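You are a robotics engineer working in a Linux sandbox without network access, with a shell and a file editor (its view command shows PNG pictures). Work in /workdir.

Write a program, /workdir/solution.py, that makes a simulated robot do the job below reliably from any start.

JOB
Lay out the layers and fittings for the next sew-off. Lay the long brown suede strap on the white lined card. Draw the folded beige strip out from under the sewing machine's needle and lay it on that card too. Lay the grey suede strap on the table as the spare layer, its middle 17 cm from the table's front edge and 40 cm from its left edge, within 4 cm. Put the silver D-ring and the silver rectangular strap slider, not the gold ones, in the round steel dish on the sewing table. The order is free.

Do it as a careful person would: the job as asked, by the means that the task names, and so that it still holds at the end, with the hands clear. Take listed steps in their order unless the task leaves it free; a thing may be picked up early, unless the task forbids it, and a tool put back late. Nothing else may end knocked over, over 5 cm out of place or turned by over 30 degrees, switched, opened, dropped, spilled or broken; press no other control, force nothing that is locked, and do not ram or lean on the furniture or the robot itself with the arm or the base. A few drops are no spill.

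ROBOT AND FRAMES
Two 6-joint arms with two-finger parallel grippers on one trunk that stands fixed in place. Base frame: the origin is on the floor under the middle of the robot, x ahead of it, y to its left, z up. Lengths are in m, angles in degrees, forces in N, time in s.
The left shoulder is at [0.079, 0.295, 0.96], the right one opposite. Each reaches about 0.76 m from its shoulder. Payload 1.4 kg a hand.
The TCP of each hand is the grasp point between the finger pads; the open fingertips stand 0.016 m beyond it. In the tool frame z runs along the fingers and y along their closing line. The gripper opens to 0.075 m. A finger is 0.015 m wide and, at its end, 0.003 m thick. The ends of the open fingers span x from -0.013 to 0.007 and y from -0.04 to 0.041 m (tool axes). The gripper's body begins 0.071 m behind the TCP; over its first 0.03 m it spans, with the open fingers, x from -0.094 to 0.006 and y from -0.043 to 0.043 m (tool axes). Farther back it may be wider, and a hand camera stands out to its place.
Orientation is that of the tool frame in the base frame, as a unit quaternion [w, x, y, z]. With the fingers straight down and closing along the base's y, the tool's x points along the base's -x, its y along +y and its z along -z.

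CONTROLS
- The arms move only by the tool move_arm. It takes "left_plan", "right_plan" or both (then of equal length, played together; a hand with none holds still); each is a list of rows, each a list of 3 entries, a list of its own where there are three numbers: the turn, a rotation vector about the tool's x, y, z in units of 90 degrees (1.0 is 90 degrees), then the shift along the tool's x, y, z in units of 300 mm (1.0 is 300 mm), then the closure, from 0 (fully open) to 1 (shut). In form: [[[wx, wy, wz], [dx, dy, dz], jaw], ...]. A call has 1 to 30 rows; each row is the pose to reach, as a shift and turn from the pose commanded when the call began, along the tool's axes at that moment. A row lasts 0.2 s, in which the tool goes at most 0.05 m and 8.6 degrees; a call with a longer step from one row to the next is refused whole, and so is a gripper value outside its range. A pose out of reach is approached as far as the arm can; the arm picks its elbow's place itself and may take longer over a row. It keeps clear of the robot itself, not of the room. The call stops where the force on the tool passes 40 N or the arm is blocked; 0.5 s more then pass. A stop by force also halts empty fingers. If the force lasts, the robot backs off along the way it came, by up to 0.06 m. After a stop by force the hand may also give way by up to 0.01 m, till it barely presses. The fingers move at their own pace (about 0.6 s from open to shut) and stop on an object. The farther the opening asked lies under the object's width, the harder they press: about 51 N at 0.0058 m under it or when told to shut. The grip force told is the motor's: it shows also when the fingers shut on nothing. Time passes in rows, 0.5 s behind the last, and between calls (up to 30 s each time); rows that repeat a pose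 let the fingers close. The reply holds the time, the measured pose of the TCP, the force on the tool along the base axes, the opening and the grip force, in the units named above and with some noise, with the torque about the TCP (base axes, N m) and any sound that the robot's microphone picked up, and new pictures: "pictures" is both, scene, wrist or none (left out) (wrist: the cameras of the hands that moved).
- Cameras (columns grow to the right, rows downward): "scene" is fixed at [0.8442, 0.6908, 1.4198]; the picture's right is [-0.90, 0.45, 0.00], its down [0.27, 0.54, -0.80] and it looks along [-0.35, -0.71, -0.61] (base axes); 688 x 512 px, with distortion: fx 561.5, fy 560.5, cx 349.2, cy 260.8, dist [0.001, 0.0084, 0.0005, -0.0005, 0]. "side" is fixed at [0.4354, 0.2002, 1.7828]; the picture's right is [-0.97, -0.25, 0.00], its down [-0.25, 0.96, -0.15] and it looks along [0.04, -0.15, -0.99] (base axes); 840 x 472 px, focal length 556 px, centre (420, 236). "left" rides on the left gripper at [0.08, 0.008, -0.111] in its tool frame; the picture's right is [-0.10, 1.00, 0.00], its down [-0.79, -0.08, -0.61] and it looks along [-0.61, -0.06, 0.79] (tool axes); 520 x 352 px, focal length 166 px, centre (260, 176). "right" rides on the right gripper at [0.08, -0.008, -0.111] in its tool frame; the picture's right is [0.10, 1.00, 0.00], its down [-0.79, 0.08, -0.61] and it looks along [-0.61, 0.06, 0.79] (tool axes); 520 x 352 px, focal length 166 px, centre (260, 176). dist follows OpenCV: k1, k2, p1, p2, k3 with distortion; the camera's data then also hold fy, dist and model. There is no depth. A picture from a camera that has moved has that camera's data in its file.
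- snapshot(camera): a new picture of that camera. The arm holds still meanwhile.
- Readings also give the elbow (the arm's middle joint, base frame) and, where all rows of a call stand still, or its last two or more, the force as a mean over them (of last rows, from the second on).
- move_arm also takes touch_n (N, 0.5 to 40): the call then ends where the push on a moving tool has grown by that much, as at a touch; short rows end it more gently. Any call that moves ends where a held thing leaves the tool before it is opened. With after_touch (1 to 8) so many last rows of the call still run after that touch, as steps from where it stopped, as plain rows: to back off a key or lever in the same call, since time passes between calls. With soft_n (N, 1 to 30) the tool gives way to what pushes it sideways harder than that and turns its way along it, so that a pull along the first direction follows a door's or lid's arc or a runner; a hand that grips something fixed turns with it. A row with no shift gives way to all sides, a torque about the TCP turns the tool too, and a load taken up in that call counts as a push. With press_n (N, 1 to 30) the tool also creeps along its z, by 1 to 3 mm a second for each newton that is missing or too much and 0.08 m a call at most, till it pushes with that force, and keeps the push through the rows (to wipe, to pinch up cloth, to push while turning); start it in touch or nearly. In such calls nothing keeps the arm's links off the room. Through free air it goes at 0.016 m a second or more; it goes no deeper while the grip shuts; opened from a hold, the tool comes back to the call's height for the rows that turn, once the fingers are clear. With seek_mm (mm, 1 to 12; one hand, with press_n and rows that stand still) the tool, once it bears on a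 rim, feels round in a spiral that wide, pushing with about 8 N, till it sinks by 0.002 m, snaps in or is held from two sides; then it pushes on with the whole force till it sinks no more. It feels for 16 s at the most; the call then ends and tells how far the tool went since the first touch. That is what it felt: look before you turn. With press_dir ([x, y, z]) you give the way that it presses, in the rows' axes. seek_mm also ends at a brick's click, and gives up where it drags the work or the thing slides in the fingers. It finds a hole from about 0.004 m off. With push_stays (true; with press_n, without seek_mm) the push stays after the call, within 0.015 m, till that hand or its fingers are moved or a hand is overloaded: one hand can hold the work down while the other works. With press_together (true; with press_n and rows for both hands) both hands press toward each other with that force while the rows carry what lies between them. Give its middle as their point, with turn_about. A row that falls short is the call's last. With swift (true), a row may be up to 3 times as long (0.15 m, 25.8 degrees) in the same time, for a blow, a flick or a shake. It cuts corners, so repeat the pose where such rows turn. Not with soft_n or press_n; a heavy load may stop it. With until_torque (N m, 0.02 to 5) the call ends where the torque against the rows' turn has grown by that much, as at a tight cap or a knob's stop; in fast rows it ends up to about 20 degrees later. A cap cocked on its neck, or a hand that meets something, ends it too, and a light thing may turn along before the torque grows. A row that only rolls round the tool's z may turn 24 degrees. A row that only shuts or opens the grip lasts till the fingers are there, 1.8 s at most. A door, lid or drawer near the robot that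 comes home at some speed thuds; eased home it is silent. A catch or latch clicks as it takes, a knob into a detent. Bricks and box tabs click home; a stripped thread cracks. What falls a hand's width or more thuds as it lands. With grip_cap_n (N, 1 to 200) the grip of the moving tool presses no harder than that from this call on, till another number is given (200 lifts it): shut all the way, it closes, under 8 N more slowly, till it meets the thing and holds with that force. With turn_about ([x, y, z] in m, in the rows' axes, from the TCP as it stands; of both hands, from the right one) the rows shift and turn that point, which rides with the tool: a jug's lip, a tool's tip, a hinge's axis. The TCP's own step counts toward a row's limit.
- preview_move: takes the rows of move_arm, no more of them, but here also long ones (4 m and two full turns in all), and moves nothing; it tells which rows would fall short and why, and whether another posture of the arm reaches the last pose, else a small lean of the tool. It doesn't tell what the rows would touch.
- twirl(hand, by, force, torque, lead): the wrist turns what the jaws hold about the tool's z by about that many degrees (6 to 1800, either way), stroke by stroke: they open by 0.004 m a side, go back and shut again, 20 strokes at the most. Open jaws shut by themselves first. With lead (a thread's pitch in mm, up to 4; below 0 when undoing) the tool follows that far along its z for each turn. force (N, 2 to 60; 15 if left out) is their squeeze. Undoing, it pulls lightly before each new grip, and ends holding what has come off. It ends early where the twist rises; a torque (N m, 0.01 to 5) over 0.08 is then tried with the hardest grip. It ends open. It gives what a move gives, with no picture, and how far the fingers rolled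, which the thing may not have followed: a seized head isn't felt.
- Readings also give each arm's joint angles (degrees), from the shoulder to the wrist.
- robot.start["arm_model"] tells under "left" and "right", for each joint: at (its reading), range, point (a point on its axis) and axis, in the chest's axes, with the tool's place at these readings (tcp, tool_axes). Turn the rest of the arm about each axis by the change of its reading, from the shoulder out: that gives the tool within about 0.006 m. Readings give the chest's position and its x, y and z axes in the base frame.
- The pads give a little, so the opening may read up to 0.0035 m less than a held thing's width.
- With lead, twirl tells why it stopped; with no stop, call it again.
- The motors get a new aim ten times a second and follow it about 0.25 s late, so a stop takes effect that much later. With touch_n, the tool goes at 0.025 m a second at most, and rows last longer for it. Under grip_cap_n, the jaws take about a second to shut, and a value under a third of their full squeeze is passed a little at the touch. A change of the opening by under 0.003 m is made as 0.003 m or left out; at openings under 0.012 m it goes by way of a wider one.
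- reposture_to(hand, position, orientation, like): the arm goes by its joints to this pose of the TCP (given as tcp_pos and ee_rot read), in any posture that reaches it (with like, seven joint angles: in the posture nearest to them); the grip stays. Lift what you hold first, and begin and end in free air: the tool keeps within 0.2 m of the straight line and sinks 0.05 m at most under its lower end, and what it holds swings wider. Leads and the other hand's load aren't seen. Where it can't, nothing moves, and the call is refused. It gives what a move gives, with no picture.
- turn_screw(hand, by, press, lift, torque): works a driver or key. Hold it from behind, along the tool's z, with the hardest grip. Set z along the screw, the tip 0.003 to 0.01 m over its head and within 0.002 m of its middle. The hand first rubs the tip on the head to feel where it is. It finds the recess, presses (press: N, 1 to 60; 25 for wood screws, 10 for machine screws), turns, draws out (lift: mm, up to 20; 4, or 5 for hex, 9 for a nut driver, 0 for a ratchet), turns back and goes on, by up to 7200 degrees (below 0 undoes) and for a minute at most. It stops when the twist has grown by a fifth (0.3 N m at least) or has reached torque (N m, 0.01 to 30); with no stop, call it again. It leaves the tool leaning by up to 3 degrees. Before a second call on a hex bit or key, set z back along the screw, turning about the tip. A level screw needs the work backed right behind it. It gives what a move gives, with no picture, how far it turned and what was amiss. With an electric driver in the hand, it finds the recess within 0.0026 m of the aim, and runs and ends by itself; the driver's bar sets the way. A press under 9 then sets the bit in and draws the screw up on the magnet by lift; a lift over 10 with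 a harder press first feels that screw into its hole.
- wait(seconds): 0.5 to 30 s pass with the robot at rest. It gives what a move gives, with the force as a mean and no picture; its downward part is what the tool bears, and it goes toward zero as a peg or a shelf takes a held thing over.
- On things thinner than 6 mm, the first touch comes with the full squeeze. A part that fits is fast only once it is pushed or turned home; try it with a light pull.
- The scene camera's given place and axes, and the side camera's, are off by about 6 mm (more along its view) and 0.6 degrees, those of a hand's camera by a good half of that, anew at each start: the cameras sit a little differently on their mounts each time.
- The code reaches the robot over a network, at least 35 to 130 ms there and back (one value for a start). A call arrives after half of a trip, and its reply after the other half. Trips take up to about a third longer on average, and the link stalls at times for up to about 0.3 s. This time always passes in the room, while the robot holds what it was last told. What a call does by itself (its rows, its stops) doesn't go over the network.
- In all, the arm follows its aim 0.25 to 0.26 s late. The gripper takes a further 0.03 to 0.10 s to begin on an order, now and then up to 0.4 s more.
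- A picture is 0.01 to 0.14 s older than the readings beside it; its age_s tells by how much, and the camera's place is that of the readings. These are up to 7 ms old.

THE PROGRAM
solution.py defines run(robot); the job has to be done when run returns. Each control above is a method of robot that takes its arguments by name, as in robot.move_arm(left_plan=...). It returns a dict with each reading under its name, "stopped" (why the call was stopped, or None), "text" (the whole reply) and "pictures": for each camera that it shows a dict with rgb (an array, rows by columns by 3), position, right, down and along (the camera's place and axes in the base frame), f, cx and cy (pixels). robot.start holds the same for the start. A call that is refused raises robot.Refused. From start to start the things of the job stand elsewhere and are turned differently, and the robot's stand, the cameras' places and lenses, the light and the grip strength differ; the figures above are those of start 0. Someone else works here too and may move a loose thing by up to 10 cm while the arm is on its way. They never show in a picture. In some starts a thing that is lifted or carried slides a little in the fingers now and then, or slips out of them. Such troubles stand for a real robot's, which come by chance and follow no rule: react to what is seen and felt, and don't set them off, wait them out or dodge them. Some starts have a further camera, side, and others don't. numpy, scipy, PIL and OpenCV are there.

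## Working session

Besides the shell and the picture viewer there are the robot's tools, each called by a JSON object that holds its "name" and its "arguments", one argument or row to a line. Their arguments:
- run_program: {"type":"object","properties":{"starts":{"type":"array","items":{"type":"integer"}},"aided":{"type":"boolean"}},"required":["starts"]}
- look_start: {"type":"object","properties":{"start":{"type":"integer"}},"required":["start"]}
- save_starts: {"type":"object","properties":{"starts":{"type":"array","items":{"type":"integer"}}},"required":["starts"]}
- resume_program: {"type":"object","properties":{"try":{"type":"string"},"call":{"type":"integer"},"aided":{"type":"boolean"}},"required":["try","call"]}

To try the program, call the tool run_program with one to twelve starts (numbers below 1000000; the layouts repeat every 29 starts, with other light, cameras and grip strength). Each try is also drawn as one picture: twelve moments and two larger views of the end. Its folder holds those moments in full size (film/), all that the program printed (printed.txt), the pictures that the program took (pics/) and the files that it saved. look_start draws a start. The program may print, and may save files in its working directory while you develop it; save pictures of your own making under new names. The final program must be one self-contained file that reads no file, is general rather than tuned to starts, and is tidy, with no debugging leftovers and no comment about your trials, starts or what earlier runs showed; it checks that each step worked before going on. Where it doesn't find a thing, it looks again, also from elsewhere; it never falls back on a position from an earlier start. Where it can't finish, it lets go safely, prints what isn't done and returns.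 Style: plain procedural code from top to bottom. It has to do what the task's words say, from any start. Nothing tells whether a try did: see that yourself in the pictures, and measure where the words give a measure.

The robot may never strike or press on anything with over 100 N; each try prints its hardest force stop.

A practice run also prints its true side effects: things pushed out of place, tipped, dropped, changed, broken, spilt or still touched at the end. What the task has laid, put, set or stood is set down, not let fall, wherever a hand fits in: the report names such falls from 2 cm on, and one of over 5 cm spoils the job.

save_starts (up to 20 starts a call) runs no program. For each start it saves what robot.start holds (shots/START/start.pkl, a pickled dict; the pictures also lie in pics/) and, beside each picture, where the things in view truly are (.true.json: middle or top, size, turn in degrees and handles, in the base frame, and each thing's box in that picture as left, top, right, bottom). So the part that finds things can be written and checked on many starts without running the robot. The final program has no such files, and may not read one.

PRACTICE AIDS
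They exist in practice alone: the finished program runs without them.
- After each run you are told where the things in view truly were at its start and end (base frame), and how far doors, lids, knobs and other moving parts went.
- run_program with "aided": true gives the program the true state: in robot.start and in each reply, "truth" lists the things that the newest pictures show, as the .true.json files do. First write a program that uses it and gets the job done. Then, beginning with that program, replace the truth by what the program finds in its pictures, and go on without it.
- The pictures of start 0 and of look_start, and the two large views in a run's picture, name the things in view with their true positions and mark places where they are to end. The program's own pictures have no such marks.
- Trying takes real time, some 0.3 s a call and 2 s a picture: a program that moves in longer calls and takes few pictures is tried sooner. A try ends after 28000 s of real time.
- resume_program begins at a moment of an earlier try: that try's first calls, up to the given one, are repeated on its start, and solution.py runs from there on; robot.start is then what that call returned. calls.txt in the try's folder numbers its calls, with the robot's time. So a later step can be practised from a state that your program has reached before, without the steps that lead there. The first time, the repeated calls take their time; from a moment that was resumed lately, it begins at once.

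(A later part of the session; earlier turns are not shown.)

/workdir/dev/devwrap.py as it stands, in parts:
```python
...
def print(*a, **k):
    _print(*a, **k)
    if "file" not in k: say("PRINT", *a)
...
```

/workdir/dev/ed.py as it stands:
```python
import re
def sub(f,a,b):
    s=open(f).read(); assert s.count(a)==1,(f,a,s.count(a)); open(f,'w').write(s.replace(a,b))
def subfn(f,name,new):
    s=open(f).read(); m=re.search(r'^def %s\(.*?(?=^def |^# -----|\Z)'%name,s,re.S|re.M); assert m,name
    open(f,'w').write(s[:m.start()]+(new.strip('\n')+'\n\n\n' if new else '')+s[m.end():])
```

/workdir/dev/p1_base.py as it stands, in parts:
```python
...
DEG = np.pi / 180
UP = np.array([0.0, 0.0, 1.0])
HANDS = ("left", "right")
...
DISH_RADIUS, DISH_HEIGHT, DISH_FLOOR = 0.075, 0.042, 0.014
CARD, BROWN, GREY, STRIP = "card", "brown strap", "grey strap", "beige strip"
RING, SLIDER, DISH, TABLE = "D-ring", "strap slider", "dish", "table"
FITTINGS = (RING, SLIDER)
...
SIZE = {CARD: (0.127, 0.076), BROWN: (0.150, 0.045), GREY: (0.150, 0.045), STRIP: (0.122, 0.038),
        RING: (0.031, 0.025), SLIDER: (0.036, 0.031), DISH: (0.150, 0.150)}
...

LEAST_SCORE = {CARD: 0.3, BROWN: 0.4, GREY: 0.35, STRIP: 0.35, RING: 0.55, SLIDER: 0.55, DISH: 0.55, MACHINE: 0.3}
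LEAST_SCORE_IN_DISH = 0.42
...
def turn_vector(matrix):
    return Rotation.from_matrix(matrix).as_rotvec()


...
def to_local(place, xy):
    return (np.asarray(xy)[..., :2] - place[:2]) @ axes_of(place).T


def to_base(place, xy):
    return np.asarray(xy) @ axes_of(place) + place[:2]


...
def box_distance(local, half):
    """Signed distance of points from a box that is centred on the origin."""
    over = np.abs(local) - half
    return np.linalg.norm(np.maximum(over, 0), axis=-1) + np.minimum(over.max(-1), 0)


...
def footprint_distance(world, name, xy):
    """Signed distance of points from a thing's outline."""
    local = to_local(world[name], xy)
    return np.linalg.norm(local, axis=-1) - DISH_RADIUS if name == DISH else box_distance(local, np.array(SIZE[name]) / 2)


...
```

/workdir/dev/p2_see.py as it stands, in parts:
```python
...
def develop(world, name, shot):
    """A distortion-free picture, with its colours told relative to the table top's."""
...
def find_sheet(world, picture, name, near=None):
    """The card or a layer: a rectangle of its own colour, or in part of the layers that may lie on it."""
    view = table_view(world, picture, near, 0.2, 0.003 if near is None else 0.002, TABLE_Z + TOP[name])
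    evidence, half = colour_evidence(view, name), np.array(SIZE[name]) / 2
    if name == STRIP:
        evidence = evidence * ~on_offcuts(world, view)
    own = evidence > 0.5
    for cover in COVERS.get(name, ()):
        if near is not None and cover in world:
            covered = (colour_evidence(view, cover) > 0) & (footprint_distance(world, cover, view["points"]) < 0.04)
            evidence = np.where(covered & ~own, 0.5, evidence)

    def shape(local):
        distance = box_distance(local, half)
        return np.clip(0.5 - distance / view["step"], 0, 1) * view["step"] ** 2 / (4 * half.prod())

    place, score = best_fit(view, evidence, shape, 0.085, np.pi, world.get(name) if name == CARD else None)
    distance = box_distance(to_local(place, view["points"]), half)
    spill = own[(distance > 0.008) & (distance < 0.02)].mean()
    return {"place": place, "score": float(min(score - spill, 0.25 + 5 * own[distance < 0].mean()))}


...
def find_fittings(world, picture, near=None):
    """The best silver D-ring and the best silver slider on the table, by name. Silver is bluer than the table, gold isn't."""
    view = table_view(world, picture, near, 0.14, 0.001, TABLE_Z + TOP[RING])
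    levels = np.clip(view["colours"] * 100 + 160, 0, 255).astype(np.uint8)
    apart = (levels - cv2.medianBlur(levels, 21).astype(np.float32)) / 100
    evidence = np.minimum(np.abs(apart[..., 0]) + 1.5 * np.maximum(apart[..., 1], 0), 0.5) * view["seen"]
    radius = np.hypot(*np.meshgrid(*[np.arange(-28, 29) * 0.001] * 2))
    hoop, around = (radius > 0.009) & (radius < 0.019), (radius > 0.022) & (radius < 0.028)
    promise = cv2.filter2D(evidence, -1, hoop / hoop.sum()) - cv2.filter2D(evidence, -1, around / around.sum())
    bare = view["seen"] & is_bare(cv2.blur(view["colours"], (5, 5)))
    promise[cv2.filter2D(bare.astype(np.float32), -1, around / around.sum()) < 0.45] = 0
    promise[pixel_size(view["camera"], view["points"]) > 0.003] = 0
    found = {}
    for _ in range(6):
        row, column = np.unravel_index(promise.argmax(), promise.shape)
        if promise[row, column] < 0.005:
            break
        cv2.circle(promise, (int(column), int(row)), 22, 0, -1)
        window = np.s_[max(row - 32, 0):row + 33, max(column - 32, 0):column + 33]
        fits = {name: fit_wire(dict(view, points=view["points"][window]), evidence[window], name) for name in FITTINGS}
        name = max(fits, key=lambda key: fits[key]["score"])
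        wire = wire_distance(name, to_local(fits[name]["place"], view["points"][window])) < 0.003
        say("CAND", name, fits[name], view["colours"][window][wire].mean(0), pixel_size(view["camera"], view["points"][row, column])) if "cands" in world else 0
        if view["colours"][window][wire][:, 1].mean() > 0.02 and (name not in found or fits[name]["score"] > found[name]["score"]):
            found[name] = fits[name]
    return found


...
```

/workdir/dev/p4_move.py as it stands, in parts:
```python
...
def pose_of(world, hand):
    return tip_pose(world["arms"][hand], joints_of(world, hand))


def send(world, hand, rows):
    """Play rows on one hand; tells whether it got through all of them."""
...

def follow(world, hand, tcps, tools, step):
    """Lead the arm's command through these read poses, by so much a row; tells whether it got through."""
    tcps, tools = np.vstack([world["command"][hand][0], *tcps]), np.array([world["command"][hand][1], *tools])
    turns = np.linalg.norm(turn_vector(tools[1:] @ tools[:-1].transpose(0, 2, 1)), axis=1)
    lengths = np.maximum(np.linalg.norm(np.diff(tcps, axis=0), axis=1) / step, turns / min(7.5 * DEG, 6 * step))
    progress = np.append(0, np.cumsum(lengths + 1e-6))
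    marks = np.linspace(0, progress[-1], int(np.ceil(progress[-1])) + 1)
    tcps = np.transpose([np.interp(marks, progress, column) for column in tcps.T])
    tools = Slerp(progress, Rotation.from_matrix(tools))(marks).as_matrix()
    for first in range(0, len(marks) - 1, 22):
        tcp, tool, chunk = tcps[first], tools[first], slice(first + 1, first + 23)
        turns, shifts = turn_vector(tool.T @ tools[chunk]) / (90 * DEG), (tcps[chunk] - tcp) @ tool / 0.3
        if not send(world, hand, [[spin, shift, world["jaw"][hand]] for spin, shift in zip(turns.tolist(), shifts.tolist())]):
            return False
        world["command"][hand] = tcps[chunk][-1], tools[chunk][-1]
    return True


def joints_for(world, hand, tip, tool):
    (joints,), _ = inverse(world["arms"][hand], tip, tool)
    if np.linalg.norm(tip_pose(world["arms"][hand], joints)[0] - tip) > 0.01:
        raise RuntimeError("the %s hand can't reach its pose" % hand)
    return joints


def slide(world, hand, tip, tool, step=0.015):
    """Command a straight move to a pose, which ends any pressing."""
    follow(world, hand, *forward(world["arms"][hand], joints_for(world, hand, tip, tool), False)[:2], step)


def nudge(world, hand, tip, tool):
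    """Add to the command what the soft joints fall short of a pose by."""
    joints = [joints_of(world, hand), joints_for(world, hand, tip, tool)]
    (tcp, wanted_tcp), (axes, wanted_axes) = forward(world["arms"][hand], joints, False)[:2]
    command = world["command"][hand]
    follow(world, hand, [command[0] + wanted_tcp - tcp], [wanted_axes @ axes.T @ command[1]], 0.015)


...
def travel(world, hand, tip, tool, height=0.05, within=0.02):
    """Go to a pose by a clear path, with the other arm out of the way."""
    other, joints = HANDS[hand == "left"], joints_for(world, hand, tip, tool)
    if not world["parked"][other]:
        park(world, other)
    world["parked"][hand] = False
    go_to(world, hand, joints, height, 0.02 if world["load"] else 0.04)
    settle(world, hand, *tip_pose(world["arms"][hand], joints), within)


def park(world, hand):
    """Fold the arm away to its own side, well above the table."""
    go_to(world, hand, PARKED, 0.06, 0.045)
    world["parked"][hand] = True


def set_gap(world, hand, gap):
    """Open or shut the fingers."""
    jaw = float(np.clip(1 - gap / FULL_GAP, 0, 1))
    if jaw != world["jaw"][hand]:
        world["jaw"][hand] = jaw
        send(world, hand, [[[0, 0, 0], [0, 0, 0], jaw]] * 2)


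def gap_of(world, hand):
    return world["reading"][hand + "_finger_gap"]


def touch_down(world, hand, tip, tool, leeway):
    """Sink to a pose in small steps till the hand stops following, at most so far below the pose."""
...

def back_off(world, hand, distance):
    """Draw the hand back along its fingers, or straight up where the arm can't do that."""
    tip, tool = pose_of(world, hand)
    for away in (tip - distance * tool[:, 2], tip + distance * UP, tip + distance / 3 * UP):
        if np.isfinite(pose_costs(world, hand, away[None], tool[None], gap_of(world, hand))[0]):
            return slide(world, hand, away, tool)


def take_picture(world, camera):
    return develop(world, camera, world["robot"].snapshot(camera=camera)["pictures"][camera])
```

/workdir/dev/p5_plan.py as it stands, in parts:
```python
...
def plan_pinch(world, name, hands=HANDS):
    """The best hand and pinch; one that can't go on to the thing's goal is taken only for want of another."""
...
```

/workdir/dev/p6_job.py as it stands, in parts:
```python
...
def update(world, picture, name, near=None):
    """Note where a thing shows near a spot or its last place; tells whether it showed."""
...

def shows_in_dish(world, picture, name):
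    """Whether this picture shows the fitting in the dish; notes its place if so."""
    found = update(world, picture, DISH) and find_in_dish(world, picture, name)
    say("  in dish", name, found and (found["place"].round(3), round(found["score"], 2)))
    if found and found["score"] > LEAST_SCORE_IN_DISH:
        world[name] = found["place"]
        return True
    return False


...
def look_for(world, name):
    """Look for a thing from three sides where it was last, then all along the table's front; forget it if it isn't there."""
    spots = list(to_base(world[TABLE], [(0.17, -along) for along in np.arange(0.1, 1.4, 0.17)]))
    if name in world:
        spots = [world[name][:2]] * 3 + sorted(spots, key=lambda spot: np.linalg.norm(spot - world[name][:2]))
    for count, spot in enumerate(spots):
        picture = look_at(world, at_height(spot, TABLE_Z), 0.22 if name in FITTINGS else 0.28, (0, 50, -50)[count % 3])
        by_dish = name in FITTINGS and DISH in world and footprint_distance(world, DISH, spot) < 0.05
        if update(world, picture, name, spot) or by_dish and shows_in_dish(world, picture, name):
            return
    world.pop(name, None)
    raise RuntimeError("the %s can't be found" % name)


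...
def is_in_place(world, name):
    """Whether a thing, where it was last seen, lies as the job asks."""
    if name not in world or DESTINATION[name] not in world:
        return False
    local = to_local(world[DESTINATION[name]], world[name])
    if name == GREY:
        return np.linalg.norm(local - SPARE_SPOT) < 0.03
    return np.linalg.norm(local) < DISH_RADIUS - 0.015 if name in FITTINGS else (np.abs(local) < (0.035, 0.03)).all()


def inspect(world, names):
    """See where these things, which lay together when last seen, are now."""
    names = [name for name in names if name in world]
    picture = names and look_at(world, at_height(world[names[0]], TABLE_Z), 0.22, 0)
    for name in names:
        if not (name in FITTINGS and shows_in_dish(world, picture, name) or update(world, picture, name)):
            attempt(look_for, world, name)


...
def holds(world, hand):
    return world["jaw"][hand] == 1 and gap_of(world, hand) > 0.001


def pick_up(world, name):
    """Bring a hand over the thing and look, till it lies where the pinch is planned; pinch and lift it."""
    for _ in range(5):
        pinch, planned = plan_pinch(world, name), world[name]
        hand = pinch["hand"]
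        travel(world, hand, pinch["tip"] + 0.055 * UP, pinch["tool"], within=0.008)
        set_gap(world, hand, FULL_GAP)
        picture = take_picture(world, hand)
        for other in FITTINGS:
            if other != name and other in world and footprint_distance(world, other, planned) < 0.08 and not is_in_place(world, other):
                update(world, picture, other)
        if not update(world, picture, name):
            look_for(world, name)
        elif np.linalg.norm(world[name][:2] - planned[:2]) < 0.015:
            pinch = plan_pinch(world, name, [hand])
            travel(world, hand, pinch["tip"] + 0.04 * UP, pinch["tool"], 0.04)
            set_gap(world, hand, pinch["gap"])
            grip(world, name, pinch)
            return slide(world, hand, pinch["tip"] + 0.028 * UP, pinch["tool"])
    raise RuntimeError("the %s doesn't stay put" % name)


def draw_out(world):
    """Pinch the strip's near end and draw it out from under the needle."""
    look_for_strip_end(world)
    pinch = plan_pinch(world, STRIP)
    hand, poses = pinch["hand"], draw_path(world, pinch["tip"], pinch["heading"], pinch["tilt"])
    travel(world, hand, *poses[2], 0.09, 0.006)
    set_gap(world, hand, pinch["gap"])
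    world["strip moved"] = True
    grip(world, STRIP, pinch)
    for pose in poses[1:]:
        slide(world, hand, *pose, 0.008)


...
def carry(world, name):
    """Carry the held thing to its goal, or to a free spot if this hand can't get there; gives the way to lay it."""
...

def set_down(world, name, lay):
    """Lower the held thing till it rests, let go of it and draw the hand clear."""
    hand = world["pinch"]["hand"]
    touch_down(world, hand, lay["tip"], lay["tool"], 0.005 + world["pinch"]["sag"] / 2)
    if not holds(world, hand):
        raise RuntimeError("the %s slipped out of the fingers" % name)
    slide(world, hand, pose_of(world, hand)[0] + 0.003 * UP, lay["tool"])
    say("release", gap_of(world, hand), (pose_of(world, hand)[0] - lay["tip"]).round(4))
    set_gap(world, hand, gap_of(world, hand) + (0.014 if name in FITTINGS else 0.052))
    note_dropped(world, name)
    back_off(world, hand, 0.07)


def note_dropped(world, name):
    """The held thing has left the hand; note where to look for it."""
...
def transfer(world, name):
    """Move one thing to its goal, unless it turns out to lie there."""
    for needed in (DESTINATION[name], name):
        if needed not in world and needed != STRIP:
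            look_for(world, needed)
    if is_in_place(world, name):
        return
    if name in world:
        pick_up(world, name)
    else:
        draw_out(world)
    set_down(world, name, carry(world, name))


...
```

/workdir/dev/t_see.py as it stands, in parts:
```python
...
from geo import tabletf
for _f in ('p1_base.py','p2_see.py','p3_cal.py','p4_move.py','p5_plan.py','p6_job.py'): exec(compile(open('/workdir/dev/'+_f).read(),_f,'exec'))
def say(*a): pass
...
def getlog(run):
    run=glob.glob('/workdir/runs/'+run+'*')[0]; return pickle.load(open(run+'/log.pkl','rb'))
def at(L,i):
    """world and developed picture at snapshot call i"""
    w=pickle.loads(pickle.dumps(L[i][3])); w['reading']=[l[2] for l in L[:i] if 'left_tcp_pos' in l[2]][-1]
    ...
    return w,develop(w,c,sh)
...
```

```bash
cd /workdir/dev && python3 - <<'E'
from ed import *
sub('p2_see.py','''        if view["colours"][window][wire][:, 1].mean() > 0.02 and (name not in found or fits[name]["score"] > found[name]["score"]):''',
'''        bright, blue, _ = view["colours"][window][wire].mean(0)
        if bright > -0.8 and blue > -0.05 and (name not in found or fits[name]["score"] > found[name]["score"]):''')
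sub('p2_see.py','Silver is bluer than the table, gold isn\'t.','Gold is told by being much yellower.')
sub('p2_see.py','view["points"]) > 0.003] = 0','view["points"]) > 0.0025] = 0')
sub('p1_base.py','RING: 0.55, SLIDER: 0.55','RING: 0.6, SLIDER: 0.6')
sub('p2_see.py','''    distance = box_distance(to_local(place, view["points"]), half)
    spill = own[(distance > 0.008) & (distance < 0.02)].mean()
    return {"place": place, "score": float(min(score - spill, 0.25 + 5 * own[distance < 0].mean()))}
''','''    local = to_local(place, view["points"])
    distance = box_distance(local, half)
    spill = own[(distance > 0.008) & (distance < 0.02)].mean()
    lane = own & (box_distance(local, half * [2, 1]) < 0)
    if name == STRIP and lane.any():  # its end curls up, so it looks longer than it is
        place[:2] = to_base(place, (local[lane][:, 0].mean(), 0))
    score /= max(view["seen"][distance < 0].mean(), 0.6)
    return {"place": place, "score": float(min(score - spill, 0.25 + 5 * own[distance < 0].mean()))}
''')
subfn('p4_move.py','follow','''
def follow(world, hand, tcps, tools, step):
    """Lead the arm's command through these read poses, easing in and out, by so much a row at most.

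    Tells whether it got through.
    """
    tcps, tools = np.vstack([world["command"][hand][0], *tcps]), np.array([world["command"][hand][1], *tools])
    turns = np.linalg.norm(turn_vector(tools[1:] @ tools[:-1].transpose(0, 2, 1)), axis=1)
    lengths = np.maximum(np.linalg.norm(np.diff(tcps, axis=0), axis=1) / step, turns / min(8 * DEG, 6 * step))
    progress = np.append(0, np.cumsum(lengths + 1e-6))
    stops = np.linspace(0, progress[-1], int(np.ceil(progress[-1] / 19)) + 1)
    for first, last in zip(stops, stops[1:]):
        phases = np.linspace(0, np.pi, int(np.ceil((last - first) * np.pi / 2)) + 1)[1:]
        marks = np.minimum(first + (last - first) * (1 - np.cos(phases)) / 2, last)
        places = np.transpose([np.interp(marks, progress, column) for column in tcps.T])
        axes = Slerp(progress, Rotation.from_matrix(tools))(marks).as_matrix()
        tcp, tool = world["command"][hand]
        spins, shifts = turn_vector(tool.T @ axes) / (90 * DEG), (places - tcp) @ tool / 0.3
        if not send(world, hand, [[spin, shift, world["jaw"][hand]] for spin, shift in zip(spins.tolist(), shifts.tolist())]):
            return False
        world["command"][hand] = places[-1], axes[-1]
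    return True
''')
sub('p4_move.py','0.02 if world["load"] else 0.04)','0.025 if world["load"] else 0.045)')
sub('p4_move.py','PARKED, 0.06, 0.045)','PARKED, 0.06, 0.048)')
subfn('p4_move.py','take_picture','''
def take_picture(world, camera):
    """A new picture; a hand is first given time to stop swinging."""
    if camera in HANDS:
        world["reading"] = world["robot"].wait(seconds=1.0)
    return develop(world, camera, world["robot"].snapshot(camera=camera)["pictures"][camera])
''')
sub('p4_move.py','''def back_off(''','''def ease_up(world, hand, tool, rise):
    """Stop pressing, and make sure that the hand has risen this little."""
    tip = pose_of(world, hand)[0] + rise * UP
    slide(world, hand, tip, tool)
    for _ in range(4):
        if pose_of(world, hand)[0][2] < tip[2] - 0.002:
            nudge(world, hand, tip, tool)


def back_off(''')
subfn('p6_job.py','set_down','''
def set_down(world, name, lay):
    """Lower the held thing till it rests, and let go with the fingertips just clear, so that they drag nothing along."""
    hand, hanging = world["pinch"]["hand"], world["pinch"]["sag"] > 0
    touch_down(world, hand, lay["tip"], lay["tool"], 0.002 if hanging else 0.005)
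    ease_up(world, hand, lay["tool"], 0.003 if hanging or name in FITTINGS else 0.007 + 0.03 * abs(lay["tool"][2, 1]))
    if not holds(world, hand):
        raise RuntimeError("the %s slipped out of the fingers" % name)
    say("release", gap_of(world, hand), (pose_of(world, hand)[0] - lay["tip"]).round(4))
    set_gap(world, hand, gap_of(world, hand) + 0.014 if name in FITTINGS else SIZE[name][1] + 0.01)
    note_dropped(world, name)
    back_off(world, hand, 0.07)
''')
sub('p6_job.py','''        elif np.linalg.norm(world[name][:2] - planned[:2]) < 0.015:
            pinch = plan_pinch(world, name, [hand])
            travel(world, hand, pinch["tip"] + 0.04 * UP, pinch["tool"], 0.04)''','''        if is_in_place(world, name):
            return False
        if np.linalg.norm(world[name][:2] - planned[:2]) < 0.015:
            pinch = plan_pinch(world, name, [hand])
            travel(world, hand, pinch["tip"] + 0.04 * UP, pinch["tool"], 0.04)''')
sub('p6_job.py','''            return slide(world, hand, pinch["tip"] + 0.028 * UP, pinch["tool"])
''','''            return slide(world, hand, pinch["tip"] + 0.028 * UP, pinch["tool"])
''')
sub('p6_job.py','''            return False
        if np.linalg''','''            return
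        if np.linalg''')
sub('p6_job.py','''        draw_out(world)
    set_down(world, name, carry(world, name))''','''        draw_out(world)
    if world["load"]:
        set_down(world, name, carry(world, name))''')
sub('p6_job.py','''    return np.linalg.norm(local) < DISH_RADIUS - 0.015 if name in FITTINGS else (np.abs(local) < (0.035, 0.03)).all()''',
'''    return np.linalg.norm(local / (DISH_RADIUS - 0.015 if name in FITTINGS else (0.042, 0.034))) < 1''')
sub('p6_job.py','''        if not (name in FITTINGS and shows_in_dish(world, picture, name) or update(world, picture, name)):''',
'''        if not (by_dish(world, name, world[name]) and shows_in_dish(world, picture, name) or update(world, picture, name)):''')
sub('p6_job.py','''        by_dish = name in FITTINGS and DISH in world and footprint_distance(world, DISH, spot) < 0.05
        if update(world, picture, name, spot) or by_dish and shows_in_dish(world, picture, name):''','''        if update(world, picture, name, spot) or by_dish(world, name, spot) and shows_in_dish(world, picture, name):''')
sub('p6_job.py','''def shows_in_dish(''','''def by_dish(world, name, spot):
    return name in FITTINGS and DISH in world and footprint_distance(world, DISH, spot) < 0.05


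def shows_in_dish(''')
E
./build.sh; python3 - <<'E'
import sys; sys.path.insert(0,'/workdir/dev')
from t_see import *
L=getlog('009_start46')
for i in (314,317,320,323,325,327,330,332,339,347):
    w,p=at(L,i); f=find_sheet(w,p,STRIP,w[STRIP]); print(i,((f['place'][:2]-(0.591,0.041))*1000).round(),round(f['score'],2),end=' | ')
L=getlog('009_start36')
for i in (94,96,98,133,187):
    w,p=at(L,i); n=BROWN if i<150 else GREY; f=find_sheet(w,p,n,w[n]); print(i,f['place'].round(3),round(f['score'],2),end=' | ')
E
cat > /workdir/dev/rep.py <<'E'
# short report of a batch: python3 rep.py 011
import sys,glob,re
for run in sorted(glob.glob('/workdir/runs/'+sys.argv[1]+'*')):
    T=open(run+'/say.txt').read().replace('array','').replace('np.float64','')
    print('##',run[14:],re.findall(r'miss (\S+)',T),'touch z',[round(float(x.split()[2])*1000) for x in re.findall(r'touch \[(.*?)\]',T)],'rel',[round(float(x.split()[2])*1000) for x in re.findall(r'release \S+ \[(.*?)\]',T)],'gap',[round(float(x)*1000,1) for x in re.findall(r' gap (\S+)',T)])
    for l in T.split('\n'):
        if re.search('SHORT|STOP|Mishap|detour|Error|Not done',l): print('   ',re.sub(' +',' ',l)[:170])
E
```

```text
314 [ 26. -18.] 0.63 | 317 [ 33. -15.] 0.48 | 320 [ 35. -16.] 0.57 | 323 [ 34. -12.] 0.39 | 325 [ 36. -25.] 0.6 | 327 [18. -9.] 0.58 | 330 [ 17. -10.] 0.74 | 332 [ 20. -10.] 0.78 | 339 [ 15. -16.] 0.61 | 347 [ 28. -12.] 0.63 | 94 [0.163 0.474 0.865] 0.4 | 96 [0.163 0.471 0.865] 0.76 | 98 [0.162 0.473 0.865] 0.43 | 133 [0.162 0.473 0.865] 0.65 | 187 [0.156 0.481 0.813] 0.65 | 
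```

```bash
cd /workdir; ls; ls dev; wc -l dev/p*.py solution.py; cat dev/build.sh
```

```text
__pycache__
dev
pics
runs
shots
solution.py
start0
build.sh
calfit.py
calfit2.py
calls.py
common.py
devwrap.py
e1.py
e2.py
ed.py
edgefit.py
explib.py
feat.py
geo.py
kin.py
mkfit.py
out
ov.py
p1_base.py
p2_see.py
p3_cal.py
p4_move.py
p5_plan.py
p6_job.py
perr.py
pics.py
rep.py
t_body.py
t_cal.py
t_col.py
t_dish.py
t_fit.py
t_fit2.py
t_fit3.py
t_fit4.py
t_plan.py
t_see.py
t_strip.py
t_table.py
tips.py
truepose.py
x1.py
x2.py
zoom.py
   183 dev/p1_base.py
   311 dev/p2_see.py
   131 dev/p3_cal.py
   216 dev/p4_move.py
   117 dev/p5_plan.py
   327 dev/p6_job.py
    18 dev/perr.py
    11 dev/pics.py
  1319 solution.py
  2633 total
#!/bin/bash
cd /workdir/dev
cat p1_base.py p2_see.py p3_cal.py p4_move.py p5_plan.py p6_job.py "$@" devwrap.py > ../solution.py
python3 -m py_compile ../solution.py
```

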